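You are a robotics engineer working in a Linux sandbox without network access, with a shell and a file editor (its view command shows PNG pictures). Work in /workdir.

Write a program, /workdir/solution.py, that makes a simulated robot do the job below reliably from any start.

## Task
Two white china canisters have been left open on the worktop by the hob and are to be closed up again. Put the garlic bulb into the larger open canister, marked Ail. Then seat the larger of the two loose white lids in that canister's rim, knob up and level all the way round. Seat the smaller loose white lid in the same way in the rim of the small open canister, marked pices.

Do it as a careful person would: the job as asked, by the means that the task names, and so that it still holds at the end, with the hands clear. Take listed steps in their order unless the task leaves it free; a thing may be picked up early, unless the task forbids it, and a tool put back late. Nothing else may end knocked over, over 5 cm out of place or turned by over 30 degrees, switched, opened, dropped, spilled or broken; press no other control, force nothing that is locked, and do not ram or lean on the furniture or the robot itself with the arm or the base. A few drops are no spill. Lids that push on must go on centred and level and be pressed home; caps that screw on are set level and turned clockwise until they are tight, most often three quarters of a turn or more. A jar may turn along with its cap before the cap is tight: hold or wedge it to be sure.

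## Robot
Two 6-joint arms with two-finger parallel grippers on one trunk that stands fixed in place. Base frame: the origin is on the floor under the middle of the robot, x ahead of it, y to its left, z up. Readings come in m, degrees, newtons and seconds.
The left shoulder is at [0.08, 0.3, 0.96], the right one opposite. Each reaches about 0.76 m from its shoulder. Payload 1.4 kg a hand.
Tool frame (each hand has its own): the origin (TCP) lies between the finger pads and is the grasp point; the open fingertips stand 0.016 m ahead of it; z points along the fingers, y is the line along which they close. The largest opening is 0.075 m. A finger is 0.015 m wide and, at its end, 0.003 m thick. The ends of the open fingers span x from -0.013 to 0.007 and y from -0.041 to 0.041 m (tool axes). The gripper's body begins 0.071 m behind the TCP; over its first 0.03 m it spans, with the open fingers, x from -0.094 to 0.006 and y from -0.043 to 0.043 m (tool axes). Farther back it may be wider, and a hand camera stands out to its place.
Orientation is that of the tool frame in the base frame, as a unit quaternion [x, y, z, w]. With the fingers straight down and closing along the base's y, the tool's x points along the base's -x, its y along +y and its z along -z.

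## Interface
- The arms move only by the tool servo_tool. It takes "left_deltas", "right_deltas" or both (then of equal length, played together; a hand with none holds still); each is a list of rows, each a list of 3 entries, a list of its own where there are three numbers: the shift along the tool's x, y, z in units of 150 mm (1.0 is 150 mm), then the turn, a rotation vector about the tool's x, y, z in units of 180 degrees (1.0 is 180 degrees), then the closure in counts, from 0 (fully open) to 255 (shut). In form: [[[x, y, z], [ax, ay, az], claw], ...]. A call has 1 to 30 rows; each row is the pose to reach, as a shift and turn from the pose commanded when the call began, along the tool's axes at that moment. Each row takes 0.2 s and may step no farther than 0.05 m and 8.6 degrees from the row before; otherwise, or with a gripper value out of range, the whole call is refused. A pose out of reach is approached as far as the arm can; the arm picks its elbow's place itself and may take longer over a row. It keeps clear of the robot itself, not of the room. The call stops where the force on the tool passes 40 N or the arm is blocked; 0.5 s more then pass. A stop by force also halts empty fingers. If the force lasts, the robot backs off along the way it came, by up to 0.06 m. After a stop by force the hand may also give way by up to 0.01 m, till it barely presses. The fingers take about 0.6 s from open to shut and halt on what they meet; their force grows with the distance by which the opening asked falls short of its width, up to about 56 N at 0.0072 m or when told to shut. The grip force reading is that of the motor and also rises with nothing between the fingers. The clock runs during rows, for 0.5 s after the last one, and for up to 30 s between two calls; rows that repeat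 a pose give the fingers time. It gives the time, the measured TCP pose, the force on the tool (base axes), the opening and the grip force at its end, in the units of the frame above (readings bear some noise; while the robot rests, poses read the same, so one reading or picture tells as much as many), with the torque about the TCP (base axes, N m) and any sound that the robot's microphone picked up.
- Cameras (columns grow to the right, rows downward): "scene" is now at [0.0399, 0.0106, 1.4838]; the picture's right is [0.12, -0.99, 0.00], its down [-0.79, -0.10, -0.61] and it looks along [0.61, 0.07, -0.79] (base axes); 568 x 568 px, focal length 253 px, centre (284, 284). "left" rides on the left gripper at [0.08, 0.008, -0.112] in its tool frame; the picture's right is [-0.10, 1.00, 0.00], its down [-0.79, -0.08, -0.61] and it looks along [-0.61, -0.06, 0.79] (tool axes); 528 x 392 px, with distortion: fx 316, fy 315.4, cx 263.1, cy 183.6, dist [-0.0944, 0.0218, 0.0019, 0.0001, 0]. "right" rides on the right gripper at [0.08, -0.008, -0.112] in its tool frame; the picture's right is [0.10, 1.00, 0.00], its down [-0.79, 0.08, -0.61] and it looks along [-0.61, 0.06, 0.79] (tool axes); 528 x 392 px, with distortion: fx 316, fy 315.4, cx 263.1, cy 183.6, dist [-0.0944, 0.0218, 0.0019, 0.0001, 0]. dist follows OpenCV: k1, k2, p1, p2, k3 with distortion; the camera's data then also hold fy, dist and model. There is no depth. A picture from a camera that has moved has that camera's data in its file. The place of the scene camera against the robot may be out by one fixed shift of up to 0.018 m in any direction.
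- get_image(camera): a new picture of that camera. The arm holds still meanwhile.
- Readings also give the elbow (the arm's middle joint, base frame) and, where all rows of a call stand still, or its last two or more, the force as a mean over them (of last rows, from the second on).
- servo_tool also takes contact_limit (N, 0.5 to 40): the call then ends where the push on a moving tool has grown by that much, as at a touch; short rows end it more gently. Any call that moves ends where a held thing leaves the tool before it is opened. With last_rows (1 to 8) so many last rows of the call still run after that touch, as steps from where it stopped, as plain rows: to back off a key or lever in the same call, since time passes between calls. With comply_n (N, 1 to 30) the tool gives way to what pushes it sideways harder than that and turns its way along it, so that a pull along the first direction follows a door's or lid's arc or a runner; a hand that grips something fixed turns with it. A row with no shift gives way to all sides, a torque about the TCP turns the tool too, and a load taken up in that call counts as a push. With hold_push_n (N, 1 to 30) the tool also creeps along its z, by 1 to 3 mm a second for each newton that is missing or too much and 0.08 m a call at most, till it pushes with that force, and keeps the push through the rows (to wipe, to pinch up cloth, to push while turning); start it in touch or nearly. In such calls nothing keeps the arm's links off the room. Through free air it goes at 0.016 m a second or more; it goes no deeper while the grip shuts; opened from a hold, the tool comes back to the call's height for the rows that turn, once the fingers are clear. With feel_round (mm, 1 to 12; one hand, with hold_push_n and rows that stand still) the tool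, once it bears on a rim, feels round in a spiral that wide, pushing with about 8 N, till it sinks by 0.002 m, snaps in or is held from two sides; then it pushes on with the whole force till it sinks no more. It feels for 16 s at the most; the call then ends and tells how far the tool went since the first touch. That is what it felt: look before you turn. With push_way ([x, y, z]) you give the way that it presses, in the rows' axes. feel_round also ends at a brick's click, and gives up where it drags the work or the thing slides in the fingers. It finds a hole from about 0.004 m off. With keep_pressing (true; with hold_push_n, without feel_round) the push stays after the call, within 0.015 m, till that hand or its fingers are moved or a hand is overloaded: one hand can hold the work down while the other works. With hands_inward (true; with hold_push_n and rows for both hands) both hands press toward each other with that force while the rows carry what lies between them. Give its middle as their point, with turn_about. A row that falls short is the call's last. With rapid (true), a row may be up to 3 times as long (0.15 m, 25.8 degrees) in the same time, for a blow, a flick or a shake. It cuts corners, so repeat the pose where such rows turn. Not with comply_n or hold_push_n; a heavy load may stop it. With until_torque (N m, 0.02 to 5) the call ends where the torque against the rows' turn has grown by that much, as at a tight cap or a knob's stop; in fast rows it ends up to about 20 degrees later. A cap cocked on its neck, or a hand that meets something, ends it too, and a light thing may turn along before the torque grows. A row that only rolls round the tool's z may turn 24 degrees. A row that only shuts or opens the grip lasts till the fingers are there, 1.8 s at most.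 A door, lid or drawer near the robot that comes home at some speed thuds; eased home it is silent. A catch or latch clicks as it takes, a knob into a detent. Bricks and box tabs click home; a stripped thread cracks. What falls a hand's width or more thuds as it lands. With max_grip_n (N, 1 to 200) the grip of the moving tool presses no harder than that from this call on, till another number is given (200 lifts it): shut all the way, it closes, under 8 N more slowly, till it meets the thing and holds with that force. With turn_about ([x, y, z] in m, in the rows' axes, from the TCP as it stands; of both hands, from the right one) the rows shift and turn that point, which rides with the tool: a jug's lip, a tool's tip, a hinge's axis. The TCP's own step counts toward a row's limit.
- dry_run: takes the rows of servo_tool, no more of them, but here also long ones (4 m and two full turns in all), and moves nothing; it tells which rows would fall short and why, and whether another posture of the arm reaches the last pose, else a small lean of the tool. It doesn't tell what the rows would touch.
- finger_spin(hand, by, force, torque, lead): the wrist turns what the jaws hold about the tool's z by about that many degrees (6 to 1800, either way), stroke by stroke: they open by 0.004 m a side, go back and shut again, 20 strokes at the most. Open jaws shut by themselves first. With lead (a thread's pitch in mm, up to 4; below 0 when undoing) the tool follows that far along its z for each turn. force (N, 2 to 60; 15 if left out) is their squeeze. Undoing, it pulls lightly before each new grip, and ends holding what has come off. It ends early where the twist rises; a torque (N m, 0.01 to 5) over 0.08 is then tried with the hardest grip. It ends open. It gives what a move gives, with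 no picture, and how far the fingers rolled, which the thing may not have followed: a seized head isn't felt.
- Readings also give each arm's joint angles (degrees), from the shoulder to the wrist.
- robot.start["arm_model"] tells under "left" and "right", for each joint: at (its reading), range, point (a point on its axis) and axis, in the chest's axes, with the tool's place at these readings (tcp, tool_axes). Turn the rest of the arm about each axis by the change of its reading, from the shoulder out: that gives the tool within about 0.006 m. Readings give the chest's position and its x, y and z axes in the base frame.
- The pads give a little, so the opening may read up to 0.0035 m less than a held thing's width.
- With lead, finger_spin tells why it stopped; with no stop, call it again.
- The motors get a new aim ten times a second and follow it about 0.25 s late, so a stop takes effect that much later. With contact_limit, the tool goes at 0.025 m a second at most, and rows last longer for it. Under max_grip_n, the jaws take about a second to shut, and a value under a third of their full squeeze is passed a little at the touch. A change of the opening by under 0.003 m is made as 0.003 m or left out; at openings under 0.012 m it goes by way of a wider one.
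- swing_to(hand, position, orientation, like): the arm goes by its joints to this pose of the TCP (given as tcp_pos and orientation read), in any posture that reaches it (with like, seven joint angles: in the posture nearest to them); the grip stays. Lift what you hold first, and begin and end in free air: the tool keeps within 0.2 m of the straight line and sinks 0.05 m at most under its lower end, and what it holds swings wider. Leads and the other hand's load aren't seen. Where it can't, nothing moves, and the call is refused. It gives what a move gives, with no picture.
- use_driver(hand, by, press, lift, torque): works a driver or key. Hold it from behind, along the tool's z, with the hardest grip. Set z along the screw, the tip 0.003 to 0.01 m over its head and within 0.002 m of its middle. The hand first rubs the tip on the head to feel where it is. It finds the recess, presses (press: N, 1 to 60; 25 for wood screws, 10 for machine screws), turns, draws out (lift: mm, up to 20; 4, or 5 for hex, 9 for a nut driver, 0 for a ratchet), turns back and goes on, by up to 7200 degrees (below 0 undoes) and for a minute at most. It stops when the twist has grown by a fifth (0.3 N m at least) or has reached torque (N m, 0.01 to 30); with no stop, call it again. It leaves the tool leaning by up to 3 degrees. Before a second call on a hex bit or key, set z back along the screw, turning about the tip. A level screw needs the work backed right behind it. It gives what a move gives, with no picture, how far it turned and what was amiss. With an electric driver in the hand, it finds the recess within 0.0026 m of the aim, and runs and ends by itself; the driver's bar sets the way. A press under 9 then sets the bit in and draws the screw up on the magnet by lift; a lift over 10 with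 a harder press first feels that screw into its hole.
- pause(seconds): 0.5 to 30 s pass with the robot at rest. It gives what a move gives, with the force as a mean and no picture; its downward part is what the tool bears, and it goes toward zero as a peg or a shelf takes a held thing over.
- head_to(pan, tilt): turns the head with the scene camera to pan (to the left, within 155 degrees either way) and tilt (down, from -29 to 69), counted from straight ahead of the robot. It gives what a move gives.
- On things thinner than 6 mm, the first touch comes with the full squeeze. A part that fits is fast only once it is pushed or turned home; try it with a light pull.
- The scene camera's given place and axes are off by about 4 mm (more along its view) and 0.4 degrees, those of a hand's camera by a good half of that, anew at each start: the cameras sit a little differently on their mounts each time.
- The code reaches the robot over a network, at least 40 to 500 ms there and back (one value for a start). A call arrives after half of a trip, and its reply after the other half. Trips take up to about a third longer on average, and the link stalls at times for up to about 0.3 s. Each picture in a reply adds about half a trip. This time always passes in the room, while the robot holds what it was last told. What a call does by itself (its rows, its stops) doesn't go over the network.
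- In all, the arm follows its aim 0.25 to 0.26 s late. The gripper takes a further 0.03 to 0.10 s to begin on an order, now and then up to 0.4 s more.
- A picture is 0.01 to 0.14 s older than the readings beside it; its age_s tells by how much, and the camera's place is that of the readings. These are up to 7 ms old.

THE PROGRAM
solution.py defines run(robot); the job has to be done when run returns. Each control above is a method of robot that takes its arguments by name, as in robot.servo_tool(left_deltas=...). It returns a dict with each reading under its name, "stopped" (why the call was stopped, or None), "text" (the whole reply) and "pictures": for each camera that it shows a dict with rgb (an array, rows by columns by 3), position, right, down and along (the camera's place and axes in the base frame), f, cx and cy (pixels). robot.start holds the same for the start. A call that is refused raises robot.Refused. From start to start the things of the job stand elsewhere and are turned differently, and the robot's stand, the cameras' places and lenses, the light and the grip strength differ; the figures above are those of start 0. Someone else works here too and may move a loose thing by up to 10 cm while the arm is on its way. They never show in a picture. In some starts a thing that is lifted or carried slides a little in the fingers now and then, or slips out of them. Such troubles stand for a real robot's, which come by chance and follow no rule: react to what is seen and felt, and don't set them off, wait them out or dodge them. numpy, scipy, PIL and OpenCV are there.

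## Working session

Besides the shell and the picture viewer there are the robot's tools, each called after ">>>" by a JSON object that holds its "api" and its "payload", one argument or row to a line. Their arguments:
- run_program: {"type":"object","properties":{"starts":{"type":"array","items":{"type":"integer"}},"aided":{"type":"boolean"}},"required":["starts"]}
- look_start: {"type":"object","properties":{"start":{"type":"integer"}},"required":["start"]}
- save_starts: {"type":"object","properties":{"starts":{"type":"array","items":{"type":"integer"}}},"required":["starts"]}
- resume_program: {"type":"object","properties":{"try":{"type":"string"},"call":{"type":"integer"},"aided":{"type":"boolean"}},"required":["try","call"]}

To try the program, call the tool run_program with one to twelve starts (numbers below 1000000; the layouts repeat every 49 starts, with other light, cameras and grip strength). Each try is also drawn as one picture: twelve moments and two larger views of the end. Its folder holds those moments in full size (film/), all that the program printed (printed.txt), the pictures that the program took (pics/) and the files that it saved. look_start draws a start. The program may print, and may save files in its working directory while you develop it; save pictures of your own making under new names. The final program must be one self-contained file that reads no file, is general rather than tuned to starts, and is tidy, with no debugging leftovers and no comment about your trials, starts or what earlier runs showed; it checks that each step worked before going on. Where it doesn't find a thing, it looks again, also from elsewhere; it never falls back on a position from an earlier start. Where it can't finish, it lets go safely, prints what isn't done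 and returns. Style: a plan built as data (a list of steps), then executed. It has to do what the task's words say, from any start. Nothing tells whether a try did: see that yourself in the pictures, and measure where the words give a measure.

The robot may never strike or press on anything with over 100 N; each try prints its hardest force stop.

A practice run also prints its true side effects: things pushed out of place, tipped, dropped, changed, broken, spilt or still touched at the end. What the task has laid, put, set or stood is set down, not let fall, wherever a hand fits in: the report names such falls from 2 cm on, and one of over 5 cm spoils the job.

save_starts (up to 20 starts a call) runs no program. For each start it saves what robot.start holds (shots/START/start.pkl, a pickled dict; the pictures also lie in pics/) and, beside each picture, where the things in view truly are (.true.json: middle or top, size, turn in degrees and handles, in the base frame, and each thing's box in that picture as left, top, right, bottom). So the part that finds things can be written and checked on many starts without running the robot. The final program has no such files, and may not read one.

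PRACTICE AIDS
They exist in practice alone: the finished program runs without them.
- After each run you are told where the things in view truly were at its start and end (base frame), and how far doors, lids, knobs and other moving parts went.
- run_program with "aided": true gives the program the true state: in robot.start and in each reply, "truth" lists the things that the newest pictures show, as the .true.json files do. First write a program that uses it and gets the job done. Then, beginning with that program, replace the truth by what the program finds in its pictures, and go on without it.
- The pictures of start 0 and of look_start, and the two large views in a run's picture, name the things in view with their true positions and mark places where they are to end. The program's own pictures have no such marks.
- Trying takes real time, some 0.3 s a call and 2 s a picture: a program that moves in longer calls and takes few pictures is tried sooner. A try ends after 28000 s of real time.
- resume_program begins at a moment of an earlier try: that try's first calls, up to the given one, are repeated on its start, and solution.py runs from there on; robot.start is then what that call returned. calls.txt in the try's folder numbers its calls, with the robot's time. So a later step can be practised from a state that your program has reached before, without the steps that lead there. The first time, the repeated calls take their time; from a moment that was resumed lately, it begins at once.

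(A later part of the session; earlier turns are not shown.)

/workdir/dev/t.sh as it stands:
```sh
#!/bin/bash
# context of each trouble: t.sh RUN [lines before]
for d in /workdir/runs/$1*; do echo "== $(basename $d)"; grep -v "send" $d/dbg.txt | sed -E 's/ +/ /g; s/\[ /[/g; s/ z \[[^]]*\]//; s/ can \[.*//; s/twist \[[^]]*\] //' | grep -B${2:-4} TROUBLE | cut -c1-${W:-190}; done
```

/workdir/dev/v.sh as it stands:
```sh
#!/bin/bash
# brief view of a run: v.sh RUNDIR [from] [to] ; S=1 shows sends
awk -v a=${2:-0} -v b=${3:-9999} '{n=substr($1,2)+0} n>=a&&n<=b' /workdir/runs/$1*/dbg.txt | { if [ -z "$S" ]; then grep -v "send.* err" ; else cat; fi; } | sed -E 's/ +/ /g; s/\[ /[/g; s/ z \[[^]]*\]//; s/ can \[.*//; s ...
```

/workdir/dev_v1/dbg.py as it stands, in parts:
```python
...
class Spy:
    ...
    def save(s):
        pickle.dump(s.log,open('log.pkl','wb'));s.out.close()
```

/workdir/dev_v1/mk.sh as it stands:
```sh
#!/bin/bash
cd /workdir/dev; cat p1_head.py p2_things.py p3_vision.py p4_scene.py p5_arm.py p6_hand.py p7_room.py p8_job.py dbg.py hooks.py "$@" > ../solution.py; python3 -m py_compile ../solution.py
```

```bash
cd /workdir && sed -n 950,1270p solution.py
```

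```text
# A grip holds the point at that height of a thing's axis at that spot of the tool's frame.
Grip = namedtuple("Grip", "height spot roll opening force widths cost")
GRIPS = {"lid": [Grip(0.029, (0, 0, 0.002), 0, 0.048, 25, (0.011, 0.028), 0)],
         "bulb": [Grip(0.019, (0, 0, 0.002), 0, 0.075, 14, (0.035, 0.068), 0),
                  Grip(0.020, (0, 0, 0.008), 0, 0.075, 14, (0.035, 0.068), 2)]}
# Rolled aside, the hand's camera clears the worktop at a flatter tilt, which reaches farther.
ROLLED_GRIPS = [Grip(0.0225, (0.0020, 0, 0.008), 25, 0.070, 14, (0.025, 0.067), 5),
                Grip(0.0228, (0.0080, 0, 0.008), 35, 0.068, 14, (0.025, 0.065), 7),
                Grip(0.0222, (0.0073, 0, 0.011), 35, 0.068, 14, (0.025, 0.065), 11),
                Grip(0.0244, (0.0105, 0, 0.008), 45, 0.066, 10, (0.025, 0.063), 13),
                Grip(0.0248, (0.0095, 0, 0.011), 45, 0.066, 10, (0.025, 0.063), 18),
                Grip(0.0242, (0.0095, 0, 0.014), 45, 0.066, 10, (0.025, 0.063), 30),
                Grip(0.0262, (0.0130, 0, 0.014), 52, 0.066, 10, (0.025, 0.063), 26),
                Grip(0.0258, (0.0125, 0, 0.017), 52, 0.066, 10, (0.025, 0.063), 32)]
Carry = namedtuple("Carry", "cost thing hand grip way spot")
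STAGING_COST = 5
HEAD_TURNS = ((-25, -8), (25, -8), (0, 0))
ATTEMPTS = 9


def grips_for(hand, thing):
    """All grips for a thing. The camera sits off-centre, so one way round leaves room for more roll."""
    rolled = [grip._replace(roll=way * grip.roll) for grip in ROLLED_GRIPS for way in (-1, 1)
              if way == SIDE[hand.side] or grip.roll <= 45]
    return GRIPS[thing.kind] + (rolled if thing.kind == "bulb" else [])


class Job:
    def __init__(self, robot):
        self.robot = robot
        self.hands = left, right = [Hand(robot, side) for side in SIDE]
        left.other, right.other = right, left
        self.things = make_things()
        self.stowed = []
        self.left_over = {}
        self.slack = 1.0
        self.head = self.view = self.worktop = None

    def standing(self, *but):
        away = [hand.load for hand in self.hands] + list(but)
        return [t for t in self.things.values() if t.p is not None and t not in away]

    # -- seeing

    def survey(self, view=None, least=0.5):
        """Check all things in a picture, and seek those that aren't there; gives those not found."""
        if view is None:
            view = self.head = View(self.robot.get_image(camera="scene")["pictures"]["scene"])
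        held = [hand.load for hand in self.hands if hand.load is not None]
        known = held + [t for t in self.standing() if t.raised or still_there(view, t, self.standing(t) + held)]
        wanted = [t for t in self.things.values() if t not in known + self.stowed]
        found = find_standing(view, wanted, known, least)
        for thing, under in self.left_over.items():
            if thing in found and view.lines_up(thing, under):
                found.remove(thing)
                thing.p = None
        if view is self.head and self.standing():
            self.worktop = find_worktop(view, self.standing())
        return [t for t in wanted if t not in found]

    def other_views(self):
        """Pictures from elsewhere: with the head turned, then from each free hand held high."""
        pan, tilt = self.robot.start["head pan, tilt"]
        for more_pan, more_tilt in HEAD_TURNS:
            self.robot.head_to(pan=pan + more_pan, tilt=tilt + more_tilt)
            yield None
        for hand in self.hands:
            if hand.load is None:
                yield self.look_out(hand)

    def look_out(self, hand):
        self.travel(hand, *lookout_pose(hand.side))
        self.look(hand)
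        self.park(hand)
        return self.view

    def find(self, *needed):
        """Make sure of where these things stand, looking again from elsewhere if one isn't seen."""
        missing = [t for t in self.survey() if t in needed]
        views = self.other_views()
        while missing:
            view = next(views, False)
            if view is False:
                return missing
            missing = [t for t in self.survey(view) if t in missing]
        return []

    def find_load(self, hand, view):
        """Fit a held thing anew, as it may have slid or swung in the fingers."""
        thing, (_, R), free = hand.load, hand.pose, {hand.load: hand.load_leeway()}
        held = thing.at(hand.grip.height)
        rate_outlines(view, [thing], (), 4)
        if thing.kind == "bulb" and thing.match > 0.5:
            return
        swung = [(held + S @ (thing.p - held) + depth * view.R[:, 2], S @ thing.R)
                 for S in (turn(math.radians(angle) * R[:, 1]) for angle in range(-28, 29, 7))
                 for depth in (-0.012, -0.006, 0, 0.006, 0.012)]
        fit_outlines(view, free)
        if thing.match < 0.75:
            fit_best(view, thing_starts(view, thing, (), swung, pixel_shifts(9, 54)), free)
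        if thing.match > 0.55:
            hand.take(thing)
        hand.carry_along()

    def look(self, hand, least=50):
        """Take a picture from a hand, and fit its load, its camera and the things in sight; gives those seen.

        With fewer outline points than least to go by, the background could pass for them: only the load is fitted.
        """
        view = self.view = hand.picture()
        hand.carry_along()
        if hand.load is not None:
            self.find_load(hand, view)
            view.cover([contour(view, body, 9)[2] for body in hand.load.bodies(view.p)], 4)
        in_sight = sum(len(points) for points, _, _ in outlines(view, self.standing(), (), 4).values())
        return self.fit_view(hand, hand.doubt) if in_sight >= least else []

    def fit_view(self, hand, doubt):
        view, things = self.view, self.standing()
        before = poses_of(things)
        free = {t: standing_leeway(t) for t in things}
        camera = doubt * leeway(0.01, 0.01, 2.5, 2.5), hand.pose[0] + hand.pose[1] @ WRIST, view.p, view.R
        _, yaw_doubts = fit_best(view, camera_starts(view, things, doubt), free, (), camera)
        seen = [t for t in things if t.match > (0.42 if t.kind == "bulb" or doubt < 0.3 else 0.5) and t.shown > 0.04]
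        for thing, pose in zip(things, before):
            if thing in seen:
                thing.yaw_doubt = max(1.0, yaw_doubts[thing])
            else:
                thing.p, thing.R = pose
        if seen:
            hand.learn(view)
            hand.carry_along()
            self.share_errors()
        return seen

    def share_errors(self):
        """Put what the errors of the hands have in common down to the place of the head's camera."""
        shifts = [hand.shift * (1, 1, 0) for hand in self.hands if hand.sighted is not None]
        for hand in self.hands:
            hand.head_error = np.sum(shifts, 0) / (len(shifts) + 0.3)
            if hand.sighted is None:
                hand.shift = hand.head_error

    def find_on_top(self, lid):
        """Seek a lid askew on a canister in the last picture from a hand, and keep that if it fits clearly better."""
        view, others, before = self.view, self.standing(lid), (lid.p, lid.R, lid.match)
        ahead = view.R[:, 2] * (1, 1, 0) / norm(view.R[:2, 2])
        poses = [(lid.p + depth * ahead, turn(math.radians(lean) * axis) @ rot("z", lid.yaw + spin))
                 for depth in (-0.016, -0.008, 0, 0.008, 0.016) for spin in (-30, 0, 30)
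                 for axis in (ahead, np.cross(UP, ahead)) for lean in (-12, 0, 12)]
        starts = thing_starts(view, lid, others, poses, pixel_shifts(45, 24))
        fit_best(view, starts, {lid: leeway(0.005, 0.004, 6, 12)}, others)
        if lid.match < max(0.5, before[2] + 0.08):
            lid.p, lid.R, lid.match = before
        return lid.match >= 0.5

    def find_nearby(self, thing):
        """Seek a thing on the worktop to either side of its place, in the last picture from a hand."""
        view, others, across = self.view, self.standing(thing), np.cross(UP, thing.p - self.view.p)
        poses = [(thing.p + aside * across / norm(across), thing.R) for aside in np.linspace(-0.012, 0.012, 13)]
        starts = thing_starts(view, thing, others, poses, pixel_shifts(0, 0))
        fit_best(view, starts, {thing: standing_leeway(thing)}, others)

    def see(self, hand, thing):
        seen = thing in self.look(hand, least=0)
        if thing.raised and thing.match < 0.85:
            seen = self.find_on_top(thing)
        elif thing.kind == "bulb" and thing.match < 0.7:
            self.find_nearby(thing)
            seen = thing in self.fit_view(hand, 1.0)
        if not seen:
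            if thing.raised:
                thing.p = None
            raise Trouble(f"the {hand.side} hand doesn't see the {thing.name} where it was")

    # -- moving

    def check_move(self, hand, stopped):
        hand.carry_along()
        if hand.load is not None and hand.opening < hand.grip.widths[0]:
            lost = self.release(hand)
            lost.p = None
            raise Trouble(f"the {lost.name} slipped out of the {hand.side} hand")
        if stopped and "out of reach" not in stopped and "held thing" not in stopped:
            raise Trouble(f"the {hand.side} hand {stopped}")

    def travel(self, hand, p, R):
        p, hand.lag = within_reach(hand, p, R), LAG.copy()
        for _ in range(2):
            stopped = hand.follow(find_route(hand, (p, R), self.standing(), self.overhang))
            self.check_move(hand, stopped)
            if not stopped:
                break

    def settle(self, hand, p, R, flat=0.002, high=0.004, tries=3):
        """Move straight to a pose, and again while it is missed by more than that sideways or in height."""
        p = within_reach(hand, p, R)
        for _ in range(tries):
            if not hand.is_at(p, flat, high) or angle_between(hand.pose[1], R) > 2.5:
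                self.check_move(hand, hand.nudge(p, R))

    def press(self, hand, p, R):
        """Move straight toward a pose that lies a little beyond touch."""
        self.check_move(hand, hand.nudge(within_reach(hand, p, R), R, learning=0.0))

    def home_in(self, hand, thing, goal, R, flat, high):
        """Move to the place that goal() gives, and look at the thing, till the picture agrees."""
        for _ in range(4):
            self.settle(hand, goal(), R, flat, high)
            self.see(hand, thing)
            if hand.is_at(goal(), 1.4 * flat, 1.4 * high):
                return
        if not hand.is_at(goal(), 3 * flat, 3 * high):
            hand.order_known = False
            raise Trouble(f"the {hand.side} hand doesn't get into place at the {thing.name}")

    def back_off(self, hand, lift=0.04, back=0.02):
        """Rise first, then draw back."""
        p, R = hand.pose
        behind = -rot("z", bearing(hand.side, p))[:, 0]
        marks = [hand.as_read(within_reach(hand, p + shift, R), R)
                 for shift in (0.6 * lift * UP, lift * UP + back * behind)]
        self.check_move(hand, hand.follow(straight(hand.read, marks[0], 0.006, 5) + straight(*marks, 0.012, 5)))

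    def raise_hands(self):
        """Lift both hands above the worktop, before they come over it."""
        for hand in self.hands:
            (x, y, _), home = hand.read[0], home_pose(hand.side)
            above = np.array([x - 0.03, np.clip(home[0][1], y - 0.015, y + 0.015), WORKTOP + 0.09])
            path = straight(hand.read, (above, aim(0, 5)), 0.025, 6)
            hand.follow(path + joint_path(hand.side, path[-1], home))

    def park(self, hand):
        if not hand.parked:
            if hand.load is None:
                hand.closure = 0
            self.travel(hand, *home_pose(hand.side))

    def come_near(self, hand, thing, point, heading, tilt, roll=0):
        """Go to a pose short of a point, well clear of everything, and see the thing from there."""
        self.park(hand.other)
        # A load is kept over the worktop, so it may have to come from the side.
        sides = [(0, 0)] + [(swing, share * swing) for swing in (-75, -50, -25, 25, 50, 75) for share in (0.1, 0.5)
                            if hand.load is not None]
        poses, costs = [], []
        for (swing, turned), back, lift, less in itertools.product(sides, (0.05, 0.08, 0.11, 0.14),
                                                                   (0.035, 0.05, 0.07, 0.09), range(0, 33, 8)):
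            p, R = point + rot("z", heading + swing) @ (-back, 0, lift), aim(heading + turned, tilt - less, roll)
            sight = (R @ hand.mount[1]).T @ (thing.at(0.6 * thing.height) - p - R @ hand.mount[0])
            off_centre = max(0.0, -sight[1] / sight[2] - 0.25) + max(0.0, abs(sight[0] / sight[2]) - 0.45)
            poses.append((p, R))
            costs.append(strain(hand, p, R) + max(0.0, 0.04 - hand.spare(p, R)) * 60 + less / 16 + back * 12 + lift * 8
                         + abs(swing) / 50 + abs(turned) / 30 + off_centre * 25)
        costs += np.maximum(0, 0.04 - np.minimum(*room(poses, laden_balls(hand), self.standing()))) * 400
        if costs.min() == math.inf:
            raise Trouble(f"the {hand.side} hand can't get a view of the {thing.name}")
        safest = (costs + 8 * self.overhang(hand, poses)).argmin()
        if safest != costs.argmin():
            self.travel(hand, *poses[safest])
            if thing in self.look(hand, least=0):
                return
        self.travel(hand, *poses[costs.argmin()])
        self.see(hand, thing)

    # -- planning

    def takes(self, hand, thing, grip, point=None):
        point = thing.at(grip.height) if point is None else point
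        others = [t for t in self.standing(thing) if norm(t.p[:2] - point[:2]) > 0.03]
        return ways(hand, point, others, grip) + (0, 0, grip.cost)

    def puts(self, hand, thing, grip, canister):
        point = canister.at(canister.height + (grip.height if thing.kind == "lid" else 0.015))
        return ways(hand, point, self.standing(thing, canister), grip)

    def bare(self, points, radii):
        """Under which points the head sees bare worktop all round."""
        discs = np.reshape(radii, (-1, 1, 1)) * lathe([(0.15, 0), (0.6, 0), (1.0, 0)], 12, 2.0) + WORKTOP * UP
        return sample(self.head.wood, self.head.project(points[:, None] * (1, 1, 0) + discs)).mean(1) > 0.96

    def overhang(self, hand, poses):
        """For each pose, how near the worktop's edge a load would hang: 0 well inside, 1 at it, 2 well beyond."""
        if hand.load is None or self.worktop is None:
            return np.zeros(len(poses))
        return np.clip(1 - depth_in(self.worktop, [p for p, _ in poses]) / 0.06, 0, 2)

    def free_spots(self, thing, clear_of=()):
        """Bare places on the worktop among the things: those that both hands reach best, and those nearest to it.

        clear_of lists places, each with the distance to keep from it.
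        """
        x, y = np.meshgrid(np.arange(0.3, 0.76, 0.02), np.arange(-0.3, 0.36, 0.02))
        spots = np.c_[x.ravel(), y.ravel(), np.full(x.size, WORKTOP)]
        reach = np.array([np.linalg.norm(spots - arm_foot(side), axis=1) for side in SIDE])
        places = [t.p for t in self.things.values()] + [hand.taken_from for hand in self.hands]
        outside = np.maximum(0, -depth_in(hull_of([p for p in places if p is not None]), spots))
        free = outside < np.where(reach.max(0) < 0.66, 0.13, 0.06)
        free &= self.bare(spots, thing.radius + 0.01 + 0.4 * outside)
        if self.worktop is not None:
            free &= depth_in(self.worktop, spots) > thing.radius + 0.025
        taken = [(t.p, 1.1 * (t.radius + thing.radius) + 0.008) for t in self.standing(thing)]
        for place, gap in taken + list(clear_of):
            free &= np.linalg.norm((spots - place)[:, :2], axis=1) > gap
        central = np.argsort(reach.max(0))
        near = np.argsort(np.linalg.norm(spots - thing.p, axis=1) + (reach.min(0) > 0.65))
        return list(spots[np.r_[central[free[central]][:30], near[free[near]][:10]]])

    def plan_carry(self, thing, canister, spots, direct=True):
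        """Which hand takes the thing, and how; by way of one of the spots where that is much easier."""
        grips = GRIPS[thing.kind]
        takes = {(hand, grip): self.takes(hand, thing, grip) for hand in self.hands for grip in grips_for(hand, thing)}
        takes = {key: found for key, found in takes.items() if len(found)}
        puts = {hand: self.puts(hand, thing, grips[0], canister) for hand in self.hands}
        plans = [Carry(math.inf, thing, None, None, None, None)]
        for hand, grip in takes:
            if direct and grip in grips:
                cost, way = best_pair(thing, takes[hand, grip], puts[hand], canister.yaw - thing.yaw)
                plans.append(Carry(cost, thing, hand, grip, way, None))
        if takes and min(plan.cost for plan in plans) > STAGING_COST + 3 and not thing.raised:
            first = sorted(takes, key=lambda key: takes[key][:, 2].min())[:2]
            for spot in spots:
```

```bash
cd /workdir && sed -n 1270,1560p solution.py
```

```text
            for spot in spots:
                there = {(hand, grip): self.takes(hand, thing, grip, spot + grip.height * UP)
                         for hand, grip in set(first) | {(hand, grips[0]) for hand in self.hands}}
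                for yaw in range(0, 90, 15) if thing.square else (0,):
                    onward = min(best_pair(thing, there[hand, grips[0]], puts[hand], canister.yaw - yaw)[0]
                                 for hand in self.hands)
                    for hand, grip in first:
                        cost, way = best_pair(thing, takes[hand, grip], there[hand, grip], yaw - thing.yaw, level=True)
                        cost += onward + STAGING_COST + 2 * grip.cost * norm(spot - thing.p)
                        plans.append(Carry(cost, thing, hand, grip, way, (spot, yaw)))
        return min(plans, key=lambda plan: plan.cost)

    def plan_fetch(self, thing, canister):
        """The next carry toward getting a thing to a canister: its own, or that of a loose lid that is in the way."""
        spots = self.free_spots(thing)
        plan = self.plan_carry(thing, canister, spots)
        options = [(plan.cost, plan)]
        for lid in self.standing(thing):
            if lid.kind == "lid" and not lid.raised and plan.cost > 30:
                place, lid.p = lid.p, None
                easier = self.plan_carry(thing, canister, spots + [place])
                lid.p = place
                if easier.cost < plan.cost - STAGING_COST:
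                    clear_of = [(thing.p, 0.22), (place, 0.08)] + ([(easier.spot[0], 0.1)] if easier.spot else [])
                    aside = self.plan_carry(lid, canister, self.free_spots(lid, clear_of), direct=False)
                    options.append((easier.cost + aside.cost, aside))
        cost, plan = min(options, key=lambda option: option[0])
        if cost == math.inf:
            raise DeadEnd(f"no hand can bring the {thing.name} to the {canister.name}")
        return plan

    def way_to_put(self, hand, options, yaw=0.0, level=False):
        """The best of these headings and tilts for the thing as it lies in the hand."""
        if not len(options):
            raise Trouble(f"the {hand.side} hand can't reach where the {hand.load.name} goes")
        held = [aim(heading, tilt, hand.grip.roll) @ hand.load_pose[1] for heading, tilt, _ in options]
        lean = np.array([-math.degrees(math.asin(R[:, 2] @ rot("z", way[0])[:, 0])) for R, way in zip(held, options)])
        if hand.load.kind != "lid":
            k = np.argmin(options[:, 2] + level * np.abs(lean) / 4)
            return options[k, 0], options[k, 1]
        twist = wrap(np.array([yaw_of(R) for R in held]) - yaw, 90)
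        k = np.argmin(options[:, 2] + misfit(-np.abs(lean) if level else lean, twist))
        return options[k, 0] - np.clip(twist[k], -3, 3), options[k, 1] - (lean[k] if abs(lean[k]) < 2.5 else 0)

    # -- handling

    def pick(self, plan):
        hand, thing = plan.hand, plan.thing
        hand.closure = 0
        self.come_near(hand, thing, thing.at(plan.grip.height), *plan.way, plan.grip.roll)
        options = [(cost + 0.4 * np.abs(way - plan.way).sum(), grip, *way)
                   for grip in grips_for(hand, thing) if grip.roll == plan.grip.roll
                   for *way, cost in self.takes(hand, thing, grip)]
        if not options:
            raise Trouble(f"the {hand.side} hand doesn't reach the {thing.name} that way")
        _, grip, heading, tilt = min(options)
        R = aim(heading, tilt, grip.roll)

        def place():
            return thing.at(grip.height) - R @ grip.spot

        self.settle(hand, short_of(place(), R), R, tries=1)
        self.see(hand, thing)
        if grip.opening < FULL_OPENING:
            hand.set_opening(grip.opening, rows=1)
        self.home_in(hand, thing, place, R, 0.002, 0.0025)
        steep = abs(grip.roll) > 30
        if steep:
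            # The lower finger has to stay under the thing's belly, so the hand follows it down as it closes.
            self.press(hand, place() - 0.008 * UP, R)
            hand.closure = closure_for(grip.opening - 0.008)
            self.press(hand, place() - 0.013 * UP, R)
        hand.set_opening(0, rows=5, max_grip_n=grip.force)
        if not grip.widths[0] < hand.opening < grip.widths[1]:
            hand.set_opening(grip.opening)
            raise Trouble(f"the {hand.side} hand didn't get hold of the {thing.name}")
        hand.grip, hand.taken_from = grip, hand.taken_from if thing.raised else thing.p
        hand.take(thing)
        self.left_over.pop(thing, None)
        if steep:
            # Such a grip is unsure: slide the thing well within reach before it is lifted.
            self.press(hand, hand.pose[0] - 0.035 * rot("z", heading)[:, 0] + 0.003 * UP, R)
        self.back_off(hand, back=0.005)
        self.look(hand)

    def release(self, hand):
        """Note that a hand no longer holds its load, and over which canister it was, if any."""
        thing, hand.load = hand.load, None
        for canister in self.standing(thing):
            over = thing.raised and norm((thing.p - canister.p)[:2]) < canister.radius + 0.02
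            if over and canister.kind == "canister":
                self.left_over[thing] = canister
        return thing

    def let_go(self, hand, opening):
        self.check_move(hand, hand.follow([hand.read]))
        self.release(hand)
        hand.set_opening(min(opening, hand.opening + 0.006), rows=2)
        hand.set_opening(opening, rows=2)

    def set_down(self, hand, spot, yaw):
        thing, grip = hand.load, hand.grip
        options = self.takes(hand, thing, grip, spot + grip.height * UP)
        R = aim(*self.way_to_put(hand, options, yaw, level=True), grip.roll)
        self.travel(hand, hand.bringing(spot + 0.04 * UP, R), R)
        self.look(hand)
        self.settle(hand, hand.bringing(spot + 0.01 * UP, R), R, 0.004, 0.004)
        self.look(hand)
        self.press(hand, hand.bringing(spot - 0.003 * UP, R), R)
        self.let_go(hand, grip.opening)
        thing.stand(*thing.p[:2], thing.yaw)
        self.back_off(hand, lift=0.05, back=0.04)
        self.park(hand)

    def put_back(self, hand):
        """Set a hand's load down where it came from, or else on the first bare spot that the hand reaches."""
        thing, grip = hand.load, hand.grip
        for spot in [hand.taken_from] * (hand.taken_from is not None) + self.free_spots(thing):
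            clear = all(norm((spot - t.p)[:2]) > t.radius + thing.radius + 0.01 for t in self.standing())
            if clear and len(self.takes(hand, thing, grip, spot + grip.height * UP)):
                self.set_down(hand, spot, thing.yaw)
                return
        raise Trouble(f"there is no place to set the {thing.name} down")

    def regroup(self):
        """Bring both hands clear of the things and out of the head's sight."""
        for hand in self.hands:
            if not hand.parked:
                if hand.load is None:
                    hand.set_opening(max(hand.opening, 0.05))
                self.back_off(hand)
                self.park(hand)

    def locate(self, thing, canister):
        """Find a thing and its canister; a thing that is nowhere else lies in or on the one it was left over."""
        missing = self.find(thing, canister)
        if missing == [thing] and thing in self.left_over:
            under = self.left_over.pop(thing)
            if thing.kind == "lid":
                thing.p, thing.R = under.at(under.height - PLUG_DEPTH), under.R
                return
            if under is canister:
                self.stowed.append(thing)
                return
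        if missing:
            raise DeadEnd(f"the {missing[0].name} isn't to be seen")

    def fetch(self, thing, canister):
        """Get a thing into a hand that can bring it to the canister; gives that hand."""
        for hand in self.hands:
            if hand.sighted is None:
                self.look_out(hand)
        for _ in range(5):
            hand = next((hand for hand in self.hands if hand.load is not None), None)
            if hand is None:
                plan = self.plan_fetch(thing, canister)
                self.pick(plan)
                if plan.spot is None:
                    return plan.hand
                self.set_down(plan.hand, *plan.spot)
            elif (hand.load is thing and hand.grip in GRIPS[thing.kind]
                  and len(self.puts(hand, thing, hand.grip, canister))):
                return hand
            else:
                self.put_back(hand)
            self.locate(thing, canister)
        raise Trouble(f"the {thing.name} didn't get to a hand that reaches the {canister.name}")

    def drop_in(self, thing, canister):
        """Lower a thing into a canister as far as the fingers go, let go, and see that it is nowhere outside."""
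        hand = self.fetch(thing, canister)

        def over(above):
            return hand.bringing(canister.at(canister.height + above), R, hand.grip.height * UP)

        def way():
            return self.way_to_put(hand, self.puts(hand, thing, hand.grip, canister))

        self.come_near(hand, canister, canister.at(canister.height + 0.03), *way())
        R = aim(*way())
        self.travel(hand, over(0.06), R)
        self.look(hand)
        R = aim(*way())
        self.home_in(hand, canister, lambda: over(0.033), R, 0.003, 0.005)
        self.press(hand, over(0.012), R)
        if not hand.is_at(over(0.002), 0.01, 0.02):
            raise Trouble(f"the {thing.name} didn't get into the mouth of the {canister.name}")
        hand.set_opening(hand.opening + 0.007)
        # Spread fingers can wedge in the mouth. Closing them frees them, and tells whether they are empty.
        hand.set_opening(0.02, rows=6)
        if hand.opening > hand.grip.widths[0]:
            raise Trouble(f"the {thing.name} is still between the fingers")
        self.release(hand).p = None
        self.back_off(hand, lift=0.05, back=0.01)
        self.park(hand)
        if thing not in self.survey(least=0.65):
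            raise Trouble(f"the {thing.name} lies outside the {canister.name}")
        self.stowed.append(thing)

    def lay_on(self, hand, lid, canister):
        """Set a lid into a canister's rim; near edge first, where the arm's reach tilts it."""
        def edge_on(above):
            near, axes = -rot("z", heading)[:, 0], R @ hand.load_pose[1]
            edge = (near @ axes) * (1, 1, 0)
            slide = np.clip(0.008 * near @ axes[:, 2], 0, 0.0025)
            return hand.bringing(canister.at(canister.height + above) + (lid.radius - slide) * near, R,
                                 edge * lid.radius / norm(edge) + PLUG_DEPTH * UP)

        def way():
            return self.way_to_put(hand, self.puts(hand, lid, hand.grip, canister), canister.yaw)

        self.come_near(hand, canister, canister.at(canister.height + 0.045), *way())
        heading, tilt = way()
        R = aim(heading, tilt)
        self.travel(hand, edge_on(0.04), R)
        self.look(hand)
        heading, tilt = way()
        R = aim(heading, tilt)
        # The plug of a leaning lid is clear of the rim, so it can wait lower, with more of the canister in sight.
        hover = 0.017 - 0.0003 * min(lid.lean, 20)
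        self.home_in(hand, canister, lambda: edge_on(hover), R, 0.0015, 0.004)
        self.press(hand, edge_on(-0.003), R)
        if not hand.is_at(edge_on(0), 0.002, 0.003):
            self.press(hand, edge_on(-0.003) + (edge_on(0) - hand.pose[0]).clip(-0.008, 0.008) * (0.5, 0.5, 1), R)
        self.let_go(hand, hand.grip.opening)
        lid.p, lid.R = canister.at(canister.height - PLUG_DEPTH), rot("z", lid.yaw)
        self.back_off(hand, lift=0.025, back=0.04)
        self.see(hand, lid)
        return heading, tilt

    def seat(self, lid, canister):
        """Put a lid on a canister, and see that it lies level in the rim."""
        hand = self.fetch(lid, canister)
        heading, tilt = self.lay_on(hand, lid, canister)
        self.come_near(hand, lid, lid.at(KNOB_HEIGHT) - 0.03 * rot("z", heading)[:, 0], heading, min(tilt, 55))
        off, twist = lid.p - canister.at(canister.height - PLUG_DEPTH), wrap(lid.yaw - canister.yaw, 90)
        faults = norm(off[:2]) / (0.003 + 0.05 * lid.radius), abs(off[2]) / 0.0035, lid.lean / 3.5, abs(twist) / 12
        if max(faults) > self.slack:
            self.slack += 0.2
            raise Trouble(f"the {lid.name} isn't seated true")
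        canister.close_with(lid)
        lid.p = None
        self.stowed.append(lid)
        self.park(hand)

    # -- steps

    def work_through(self, step):
        """Carry out a step, beginning again from what is seen whenever it goes wrong; tells whether it is done."""
        thing, canister = self.things[step.thing], self.things[step.canister]
        self.slack, attempts = 1.0, ATTEMPTS
        while attempts > 0:
            try:
                self.regroup()
                self.locate(thing, canister)
                if thing not in self.stowed:
                    step.action(self, thing, canister)
            except Exception as trouble:
                print(f"{step.words}: {trouble}")
                attempts -= 3 if isinstance(trouble, DeadEnd) else 1
            if thing in self.stowed:
                return True
        return False

    def finish(self):
        """Set down whatever is still held, and bring the hands clear."""
        for _ in range(3):
            try:
                self.regroup()
                for hand in self.hands:
                    if hand.load is not None:
                        self.put_back(hand)
                return
            except Exception as trouble:
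                print(f"clearing away: {trouble}")


Step = namedtuple("Step", "words thing canister action")
PLAN = [Step("put the garlic into the large canister", "garlic", "large canister", Job.drop_in),
        Step("seat the large lid on the large canister", "large lid", "large canister", Job.seat),
        Step("seat the small lid on the small canister", "small lid", "small canister", Job.seat)]


def run(robot):
    job = Job(robot)
    job.raise_hands()
    for index, step in enumerate(PLAN):
        if not job.work_through(step):
            print("Not done:", "; ".join(left.words for left in PLAN[index:]))
            break
    job.finish()
```

```bash
cd /workdir && cat dev/dbg.py dev/hooks.py; ls dev /tmp/e; cat /tmp/e/proof.py
python3 - <<'E'
from PIL import Image
import glob
d='runs/047_start1026/pics/'
n=['083_right','085_right','090_right','093_right','110_right','114_right','117_right','107_left']
W=Image.new('RGB',(528*3,392*3))
for i,k in enumerate(n):
    W.paste(Image.open(d+k+'.png'),(528*(i%3),392*(i//3)))
W.paste(Image.open(d+'123_scene.png').crop((220,220,420,368)).resize((528,392),Image.LANCZOS),(528*2,392*2))
W.save('/tmp/m5.png')
E
```

```text
import pickle
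NAMES={'large canister':'garlic canister','small canister':'spice canister','large lid':'garlic canister lid','small lid':'spice canister lid','garlic':'garlic bulb','salt canister':'salt canister'}
np.set_printoptions(precision=1,suppress=True,linewidth=170)
class Spy:
    """records all calls"""
    def __init__(s,robot):
        s._r=robot;s.start=robot.start;s.Refused=robot.Refused;s.log=[('start',{},robot.start)];s.truth={};s.out=open('dbg.txt','w');s.n=0;s.t=0;s.see(robot.start)
    def see(s,rep):
        for x in rep.get('truth',[]): s.truth[x['name']]=x
        s.t=rep.get('time',s.t)
    def __getattr__(s,name):
        def call(**k):
            rep=getattr(s._r,name)(**k);s.log.append((name,k,rep));s.see(rep);return rep
        return call
    def say(s,*a):
        print('[%d %.0fs]'%(len(s.log)-1,s.t),*a,file=s.out,flush=True)
    def tr(s,name):
        x=s.truth[NAMES[name]];return '%s yaw %d tilt %d z %s'%(x['centre'],x['yaw'],x['tilt'],x['foot_top_z'])
    def draw(s,view,things,tag):
        im=np.ascontiguousarray(view.rgb.astype(np.uint8));im[view.open<0.5]//=2
        im=cv2.resize(im,None,fx=2,fy=2,interpolation=cv2.INTER_CUBIC)
        for t,(P,N,_) in outlines(view,[t for t in things if t.p is not None],[],3).items():
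            for u in view.project(P): cv2.circle(im,(int(u[0]*2+1),int(u[1]*2+1)),1,(255,0,0),-1)
        if view.rgb.shape[0]<500: im=im[::-1,::-1]
        cv2.imwrite('d%03d_%s.jpg'%(len(s.log)-1,tag.replace(' ','_')),im[...,::-1],[cv2.IMWRITE_JPEG_QUALITY,85])
    def save(s):
        pickle.dump(s.log,open('log.pkl','wb'));s.out.close()

def _hook(cls,name,after=None,before=None):
    f=getattr(cls,name)
    def g(self,*a,**k):
        if before: before(self,*a,**k)
        r=f(self,*a,**k)
        if after: after(self,r,*a,**k)
        return r
    setattr(cls,name,g)
def _pic(h,v): h.lastview=v
_hook(Hand,'picture',_pic)
def _sent(h,r,orders,**k):
    q,_,sp=solve_arm(h.side,*orders[-1])
    G.say('  send',h.side,len(orders),(r or '')[:70],' err ','spare %.0f q4 %.0f'%(sp*1000,q[3]),'F',np.array(G.log[-1][2].get(h.side+'_force',0)),'op %.1f'%(h.opening*1000),k or '')
_hook(Hand,'send',_sent)
def _fol(h,r,path,*a,**k):
    if len(path)>1: G.say('  send-miss',h.side,'err',(h.read[0]-path[-1][0])*1000)
_hook(Hand,'follow',_fol)
def tilt_of(R): return math.degrees(math.acos(-R[2,2]))
def _look(j,seen,h,*a):
    G.say('look',h.side,' '.join('%s%s:%.2f/%.2f'%(t.name[0]+t.name.split()[-1][0],'' if t in seen else '?',t.match,t.shown) for t in j.standing() if t.shown>0.05),'shift',h.shift*1000,'twist',np.degrees(turn_of(h.twist)),'tilt %.0f s%.0f'%(tilt_of(h.pose[1]),solve_arm(h.side,*h.read)[2]*1000),
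      '' if h.load is None else 'LOAD %.2f %.2f grip %s lean %.1f yaw %.0f'%(h.load.match,h.load.shown,1000*(h.load_pose[0]+h.load_pose[1]@[0,0,h.grip.height]),h.load.lean,h.load.yaw)+(' TRUE '+G.tr(h.load.name) if G.truth else ''))
    for a,b in (('large lid','large canister'),('small lid','small canister')):
        l,c=j.things[a],j.things[b]
        if l.p is not None and c.p is not None and norm((l.p-c.p)[:2])<.03:
            t=''
            if G.truth:
                x,y=G.truth[NAMES[a]],G.truth[NAMES[b]];t='TRUE %s lean %d dyaw %d can %s'%((np.array(x['centre'])-y['centre']-(0,0,c.height/2+.0125))*1000,x['tilt'],wrap(x['yaw']-y['yaw'],90),y['centre'])
            G.say('    REL est',(l.at(.0185)-c.at(c.height+.0125))*1000,'lean %.1f dyaw %.0f'%(l.lean,wrap(l.yaw-c.yaw,90)),t)
    G.draw(h.lastview,list(j.things.values()),h.side)
_hook(Job,'fit_view',_look)
def _survey(j,r,*a,**k):
    G.say('survey',' '.join('%s(%.0f,%.0f,%.0f)%.2f'%(t.name[0]+t.name.split()[-1][0],t.p[0]*1000,t.p[1]*1000,t.yaw,getattr(t,'merit',0)) for t in j.things.values() if t.p is not None))
_hook(Job,'survey',_survey)
def spy(robot):
    global G
    G=Spy(robot);return G
def _plan(j,r,t,c): t=r.thing;G.say('PLAN',t.name,'cost %.1f'%r.cost,r.hand.side,'grip %.0f/%d'%(r.grip.spot[2]*1000,r.grip.roll),'way',r.way,'off bearing %.0f'%(r.way[0]-bearing(r.hand.side,t.p)),'off axis %.0f'%wrap(r.way[0]-t.yaw,90),r.spot and (r.spot[0]*100,r.spot[1]))
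_hook(Job,'plan_fetch',_plan)
_hook(Job,'way_to_put',lambda j,r,h,*a,**k:G.say('PUT',np.array(r),'tilt now %.0f'%tilt_of(h.pose[1])))
_init=Trouble.__init__
def _tr(s,*a): _init(s,*a);G.say('TROUBLE',*a)
Trouble.__init__=_tr
_pr=print
def print(*a,**k):
    import sys,traceback
    e=sys.exc_info()[1]
    if e is not None and not isinstance(e,Trouble) and 'file' not in k: _pr(traceback.format_exc()[-900:])
    _pr(*a,**k)
_run=run
def run(robot):
    try: _run(spy(robot))
    finally: G.save()
/tmp/e:
bot.py
fs.py
home.py
off.py
proof.py
r46.py
reach.py
scenes.pkl
wood.py
wood2.py
wood3.py
wood4.py
wood5.py

dev:
bundle.py
cal1.py
cal2.py
dbg.py
e1.py
e2.py
e3.py
e4.py
e5.py
explib.py
fake.py
final.sh
hooks.py
kin.py
mk.sh
mont.py
p1_head.py
p2_things.py
p3_vision.py
p4_scene.py
p5_arm.py
p6_hand.py
p7_room.py
p8_job.py
r.sh
rp.py
t.sh
v.sh
vis0.py
x1.py
x2.py
x3.py
x4.py
x5.py
x6.py
xl.py
import sys,glob,json,os,numpy as np,cv2
from PIL import Image
rows=[]
def head(f,jf):
    d=json.load(open(jf));im=np.array(Image.open(f).convert('RGB'));q=np.array([d['right'],d['down'],d['along']])@(np.array([.6,.04,.93])-d['position'])
    u,v=(q[:2]/q[2]*d['f']+(d['cx'],d['cy'])).astype(int);return cv2.resize(im[v-65:v+65,u-120:u+120],(277,150))
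for d in sorted(glob.glob('/workdir/runs/'+sys.argv[1]+'_*'),key=lambda d:int(d.split('start')[-1])):
    P=sorted(glob.glob(d+'/pics/*.png'));k=next(i for i in range(4,len(P)-1) if 'scene' in P[i] and 'scene' in P[i+1])
    hand=cv2.resize(np.array(Image.open(P[k-1]).convert('RGB'))[::-1,::-1][120:].copy(),(277,150));cv2.putText(hand,d.split('start')[-1],(3,16),0,.6,(255,0,0),2)
    last=[p for p in P if 'scene' not in p][-1];last=cv2.resize(np.array(Image.open(last).convert('RGB'))[::-1,::-1][120:].copy(),(277,150))
    rows.append(np.hstack([hand,head(P[k],P[k][:-3]+'json'),last]))
while len(rows)%2: rows.append(rows[0]*0)
h=len(rows)//2
cv2.imwrite('/tmp/m4.png',np.hstack([np.vstack(rows[:h]),np.vstack(rows[h:])])[...,::-1])
```

View /tmp/m5.png

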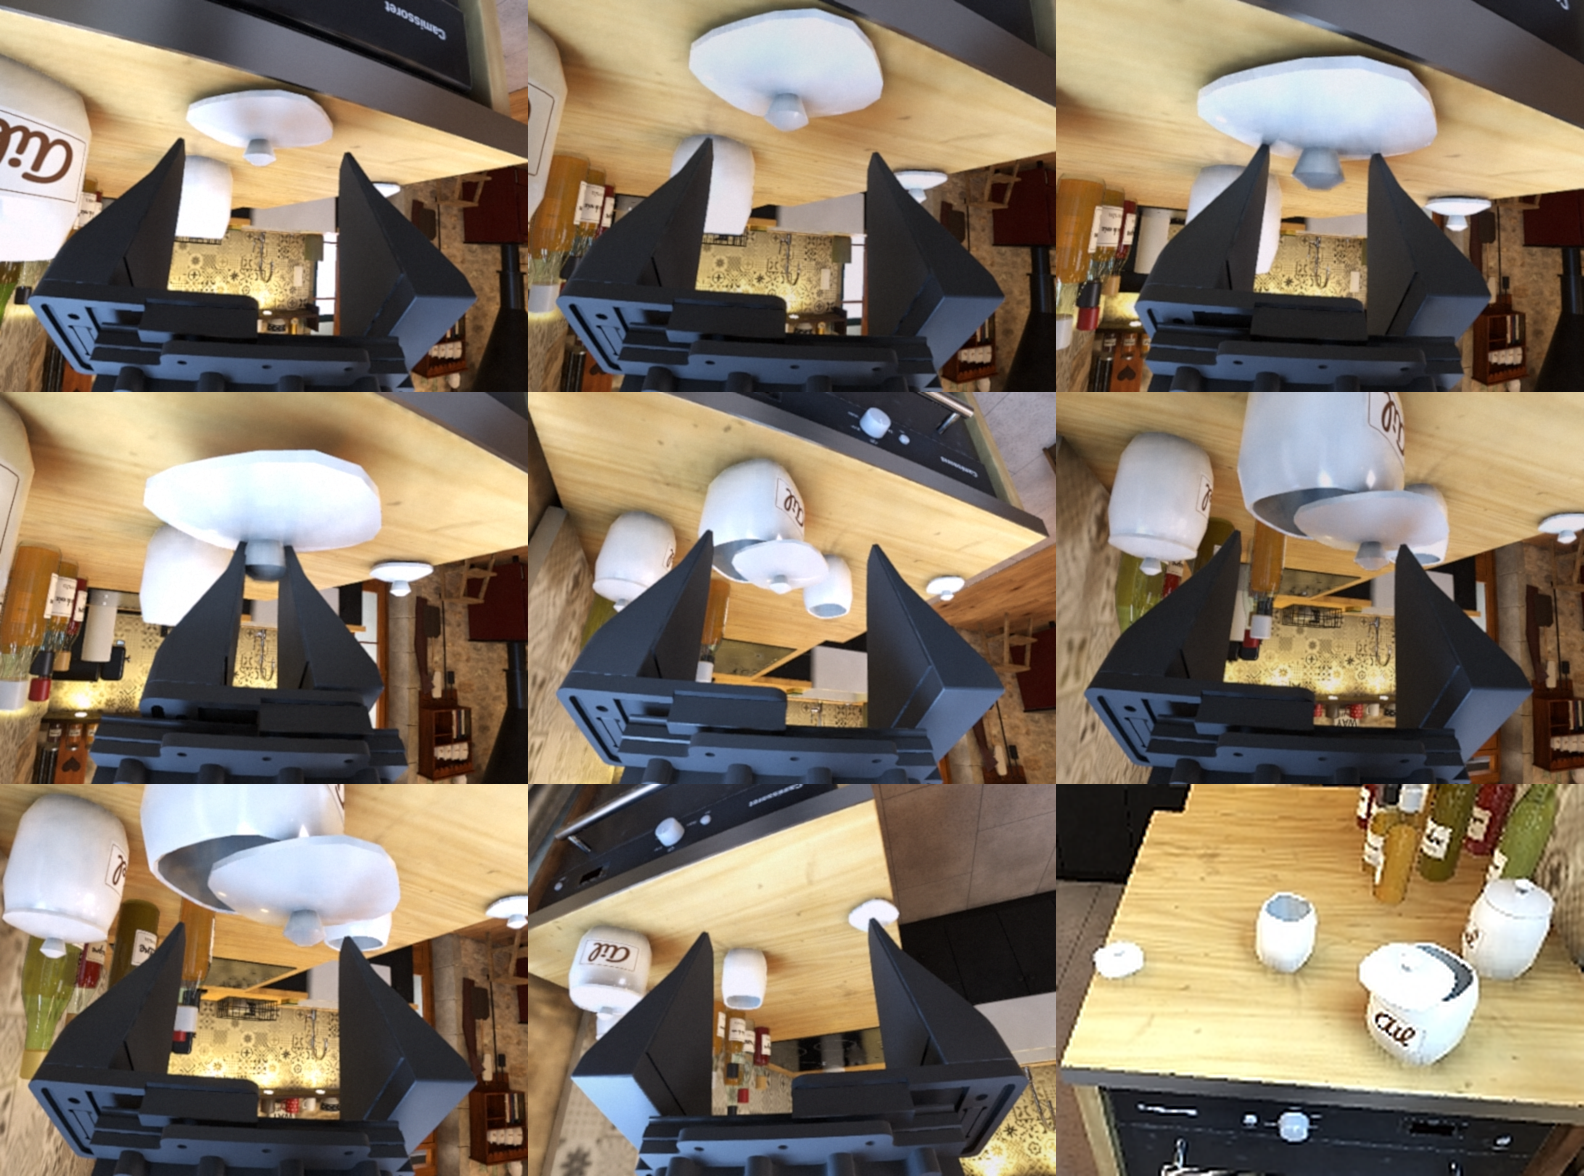

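```bash
cd /workdir && cat dev/rp.py dev/fake.py dev/r.sh dev/t.sh dev/v.sh | head -120; dev/mk.sh
```

```text
"""helpers to replay logged pictures"""
import pickle,os,sys
import numpy as np
exec(open('/workdir/solution.py').read().split('def run(robot)')[0])
class Rep:
    Refused=Exception
    def __init__(s,run): s.L=pickle.load(open(f'/workdir/runs/{run}/log.pkl','rb'));s.start=s.L[0][2];s.i=0
    def get_image(s,camera): return s.L[s.i][2]
def at(j,r,i):
    """bring the job to call i"""
    r.i=i
    for k in range(i,-1,-1):
        if 'left_tcp_pos' in r.L[k][2]:
            for h in j.hands: h.note(r.L[k][2])
            break
"""crude stand-in robot: python3 fake.py START... ; runs ../solution.py in /tmp/fake/START"""
import sys,os,pickle,time,traceback,numpy as np,cv2,math,io,contextlib
from scipy.spatial.transform import Rotation
src=open(os.environ.get('SRC','/workdir/solution.py')).read()
TR=pickle.load(open('/tmp/truths.pkl','rb'))
NM={'large canister':'garlic canister','small canister':'spice canister','large lid':'garlic canister lid','small lid':'spice canister lid','garlic':'garlic bulb','salt canister':'salt canister'}
class Refused(Exception): pass
class Fake:
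    Refused=Refused
    def __init__(s,n,M):
        s.n=n;s.M=M;s.rng=np.random.default_rng(n);st=pickle.load(open(f'/workdir/shots/{n%49}/start.pkl','rb'));s.st=st;s.t=0;s.calls=0;s.hits={}
        s.T=M['make_things']()
        for k,t in list(s.T.items()):
            if NM[k] in TR[n%49]: x=TR[n%49][NM[k]];t.stand(*x['centre'][:2],x['yaw'])
            else: del s.T[k]
        s.H={h:M['Hand'](type('R',(),{'start':st}),h) for h in('left','right')}
        for h in s.H.values(): h.shift=s.rng.normal(0,.004,3);h.twist=M['turn'](s.rng.normal(0,.025,3));h.op=.075
        s.cam={k:v for k,v in st['pictures']['scene'].items() if k!='rgb'};s.sshift=s.rng.normal(0,.007,3)*(1,1,0)
        s.start=dict(st);s.start.pop('truth',0);s.start['pictures']=dict(st['pictures'],scene=s.get_image('scene')['pictures']['scene'])
    def truth(s):
        return [dict(name=NM[k],centre=np.round(t.at(t.height/2),3).tolist(),yaw=t.yaw,tilt=t.lean,foot_top_z=0) for k,t in s.T.items()]
    def reply(s,stopped=None,text=''):
        r=dict(stopped=stopped,text=text,time=s.t,truth=s.truth())
        for k,h in s.H.items():
            r[k+'_tcp_pos']=h.read[0].tolist();r[k+'_orientation']=Rotation.from_matrix(h.read[1]).as_quat().tolist();r[k+'_opening']=h.op;r[k+'_force']=[0,0,0];r[k+'_grip_force']=0
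        return r
    def servo_tool(s,left_deltas=None,right_deltas=None,**k):
        M=s.M;s.calls+=1;text=''
        for side,rows in(('left',left_deltas),('right',right_deltas)):
            if rows is None: continue
            h=s.H[side];p0,R0=h.order;prev=h.order
            if not 0<len(rows)<=30: raise Refused('rows')
            for d,a,c in rows:
                p,R=p0+R0@np.array(d)*.15,R0@M['turn'](np.array(a)*np.pi)
                if np.linalg.norm(p-prev[0])>.05 or M['angle_between'](R,prev[1])>8.6 or not 0<=c<=255: raise Refused('step')
                prev=p,R;q,_,sp=M['solve_arm'](side,p,R);s.t+=.2
                if sp<0 or abs(q[3])>88.5: text='out of reach';h.order=h.read;break
                h.order=p,R;L=M['LAG'];h.read=M['arm_pose'](side,np.clip(M['solve_arm'](side,*h.read)[0],q-L[1],q-L[0]));h.carry_along();op=.075*(1-c/255);P,Q=h.pose
                if h.load is None:
                    for t in s.T.values():
                        if t.kind in('lid','bulb'):
                            for z,w in ((.029,.0172),) if t.kind=='lid' else ((.02,.052),):
                                if op<w<=h.op and np.linalg.norm(t.at(z)-P)<(.013 if t.kind=="lid" else .03) and h.load is None: h.grip=M['GRIPS'][t.kind][0];h.take(t);h.w=w
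                if h.load is not None and op>h.w:
                    t=h.load;h.load=None;z=.9
                    for c_ in s.T.values():
                        if c_.kind=='canister' and np.linalg.norm(c_.p[:2]-t.p[:2])<.03: z=.9+(c_.height-.006 if t.kind=='lid' else .005)
                    s.hits['fall '+t.name]=round(t.p[2]-z,3);t.stand(*t.p[:2],t.yaw);t.p[2]=z
                h.op=max(op,h.w) if h.load is not None else op
                h.opening=h.op;h.closure=c
                if h.load is not None:
                    dd=TR[s.n%49]['dishwasher program dial']['centre'];kk=(P-dd)@M['rot']('z',0 if (dd[0],dd[1]) in((.353,-.097),(.503,-.047)) else 45);ins=min(kk[0],.3-kk[1])+.015
                    s.hits['rows']=s.hits.get('rows',0)+1;s.hits['near']=s.hits.get('near',0)+(ins<.025);s.hits['past']=s.hits.get('past',0)+(ins<0);s.hits['in']=min(s.hits.get('in',1),round(float(ins),3))
                B=M['laden_balls'](h);C=P+B[:,:3]@Q.T;y=round(float((C[:,1]-B[:,3]).min()),3)
                if y<min(-.36,s.hits.get('ymin',0)): s.hits['ymin']=y;s.hits['ycall']=s.calls+1000;s.hits['yx']=round(float(C[(C[:,1]-B[:,3]).argmin(),0]),2)
                if P[0]>.35 or P[2]>.95:
                  for t in s.T.values():
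                    if t is not h.load and np.linalg.norm(t.p[:2]-P[:2])>.035:
                        f,g=M['room']([(P,Q)],M['laden_balls'](h),[t])
                        if g[0]<0: s.hits[t.name]=min(s.hits.get(t.name,0),round(float(g[0]),3))
                        if f[0]<0 and P[2]>.9 and s.calls>2 and h.load is None: s.hits['top']=min(s.hits.get('top',0),round(float(f[0]),3));s.hits['topcall']=s.calls;s.hits['topx']=round(float(P[0]),2)
        s.t+=.6;return s.reply(None,text)
    def pause(s,seconds): return s.reply()
    def head_to(s,pan,tilt):
        r=s.M['rot'];R=r('z',pan)@r('y',tilt);s.cam.update(along=R[:,0],right=-R[:,1],down=-R[:,2]);return s.reply()
    def get_image(s,camera):
        M=s.M;s.calls+=1
        if camera=='scene':
            pic=dict(s.cam,rgb=np.zeros((568,568,3),np.uint8));v=M['View'](pic);v.p=v.p+s.sshift
        else:
            h=s.H[camera];pic=dict(s.st['pictures'][camera]);p,R=h.read;C=R@h.mount[1]
            pic.update(position=p+R@h.mount[0],right=C[:,0],down=C[:,1],along=C[:,2]);v=M['View'](pic);p,R=h.pose;v.p,v.R=p+R@h.mount[0],R@h.mount[1]
        im=np.zeros(v.rgb.shape,np.uint8);im[:]=(205,160,95)
        if camera=='scene':
            dd=TR[s.n%49]['dishwasher program dial']['centre'];K=M['rot']('z',0 if (dd[0],dd[1]) in((.353,-.097),(.503,-.047)) else 45)
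            im[:]=(40,40,45);cv2.fillPoly(im,[np.round(v.project(np.array([(-.015,.315,0),(.6,.315,0),(.6,-.4,0),(-.015,-.4,0)])@K.T+(dd[0],dd[1],.9))).astype(np.int32)],(205,160,95))
        def fill(poly,c): cv2.fillPoly(im,[np.round(poly*16).astype(np.int32)],c,cv2.LINE_AA,4);
        for t in sorted(s.T.values(),key=lambda t:-np.linalg.norm(t.at(t.height)-v.p)):
            if not v.faces(t) or(t.kind=='bulb' and abs(t.p[2]-.905)<1e-6): continue
            for part in t.parts:
                P=M['contour'](v,t.p+part@t.R.T,9)[2];fill(P+(P.mean(0)-P)/np.linalg.norm(P.mean(0)-P,axis=1)[:,None]*.6,(235,235,240))
            if t.mouth is not None and v.p[2]>t.at(t.height)[2]: fill(M['contour'](v,t.p+t.mouth@t.R.T,9)[2],(140,145,155))
        if camera!='scene':
            h.opening=h.op
            for e in h.fingers(): fill(v.project(p+e@R.T),(15,15,15))
        pic['rgb']=im;return dict(stopped=None,text='',pictures={camera:pic},truth=s.truth())
def s_hide(k,F): return (k.startswith('top') and F.hits.get('topcall',9)<=3) or (k[0]=='y' and F.hits.get('ycall',0)<=1003)
def one(n):
    os.makedirs(f'/tmp/fake/{n}',exist_ok=True);os.chdir(f'/tmp/fake/{n}');os.system('rm -f *');M={};exec(compile(src,'/workdir/solution.py','exec'),M);M0={};exec(src.split('import pickle')[0],M0)
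    F=Fake(n,M0);t=time.process_time();o=io.StringIO()
    with contextlib.redirect_stdout(o):
        try: M['run'](F)
        except Exception: print(traceback.format_exc()[-900:])
    T=F.T;d=lambda a,b:'%.0f/%.0f'%(1000*np.linalg.norm(T[a].p[:2]-T[b].p[:2]),M0['wrap'](T[a].yaw-T[b].yaw,90))
    return f"{n} cpu {time.process_time()-t:.0f} t {F.t:.0f} calls {F.calls} g {d('garlic','large canister').split('/')[0]} L {d('large lid','large canister')} l {d('small lid','small canister')} { {k:float(v) for k,v in F.hits.items() if not(k.startswith('fall') and abs(v)<.01) and not(s_hide(k,F))} } {o.getvalue().strip()}"
if __name__=='__main__':
    import multiprocessing as mp
    cv2.setNumThreads(1)
    with mp.Pool(2) as P:
        for r in P.imap(one,[int(a) for a in sys.argv[1:]]): print(r,flush=True)
#!/bin/bash
# summary of runs: r.sh PREFIX
for d in /workdir/runs/$1*; do python3 - $d <<'P'
import sys,re
d=sys.argv[1];L=open(d+'/dbg.txt').read().split('\n');out=[];last=None
```

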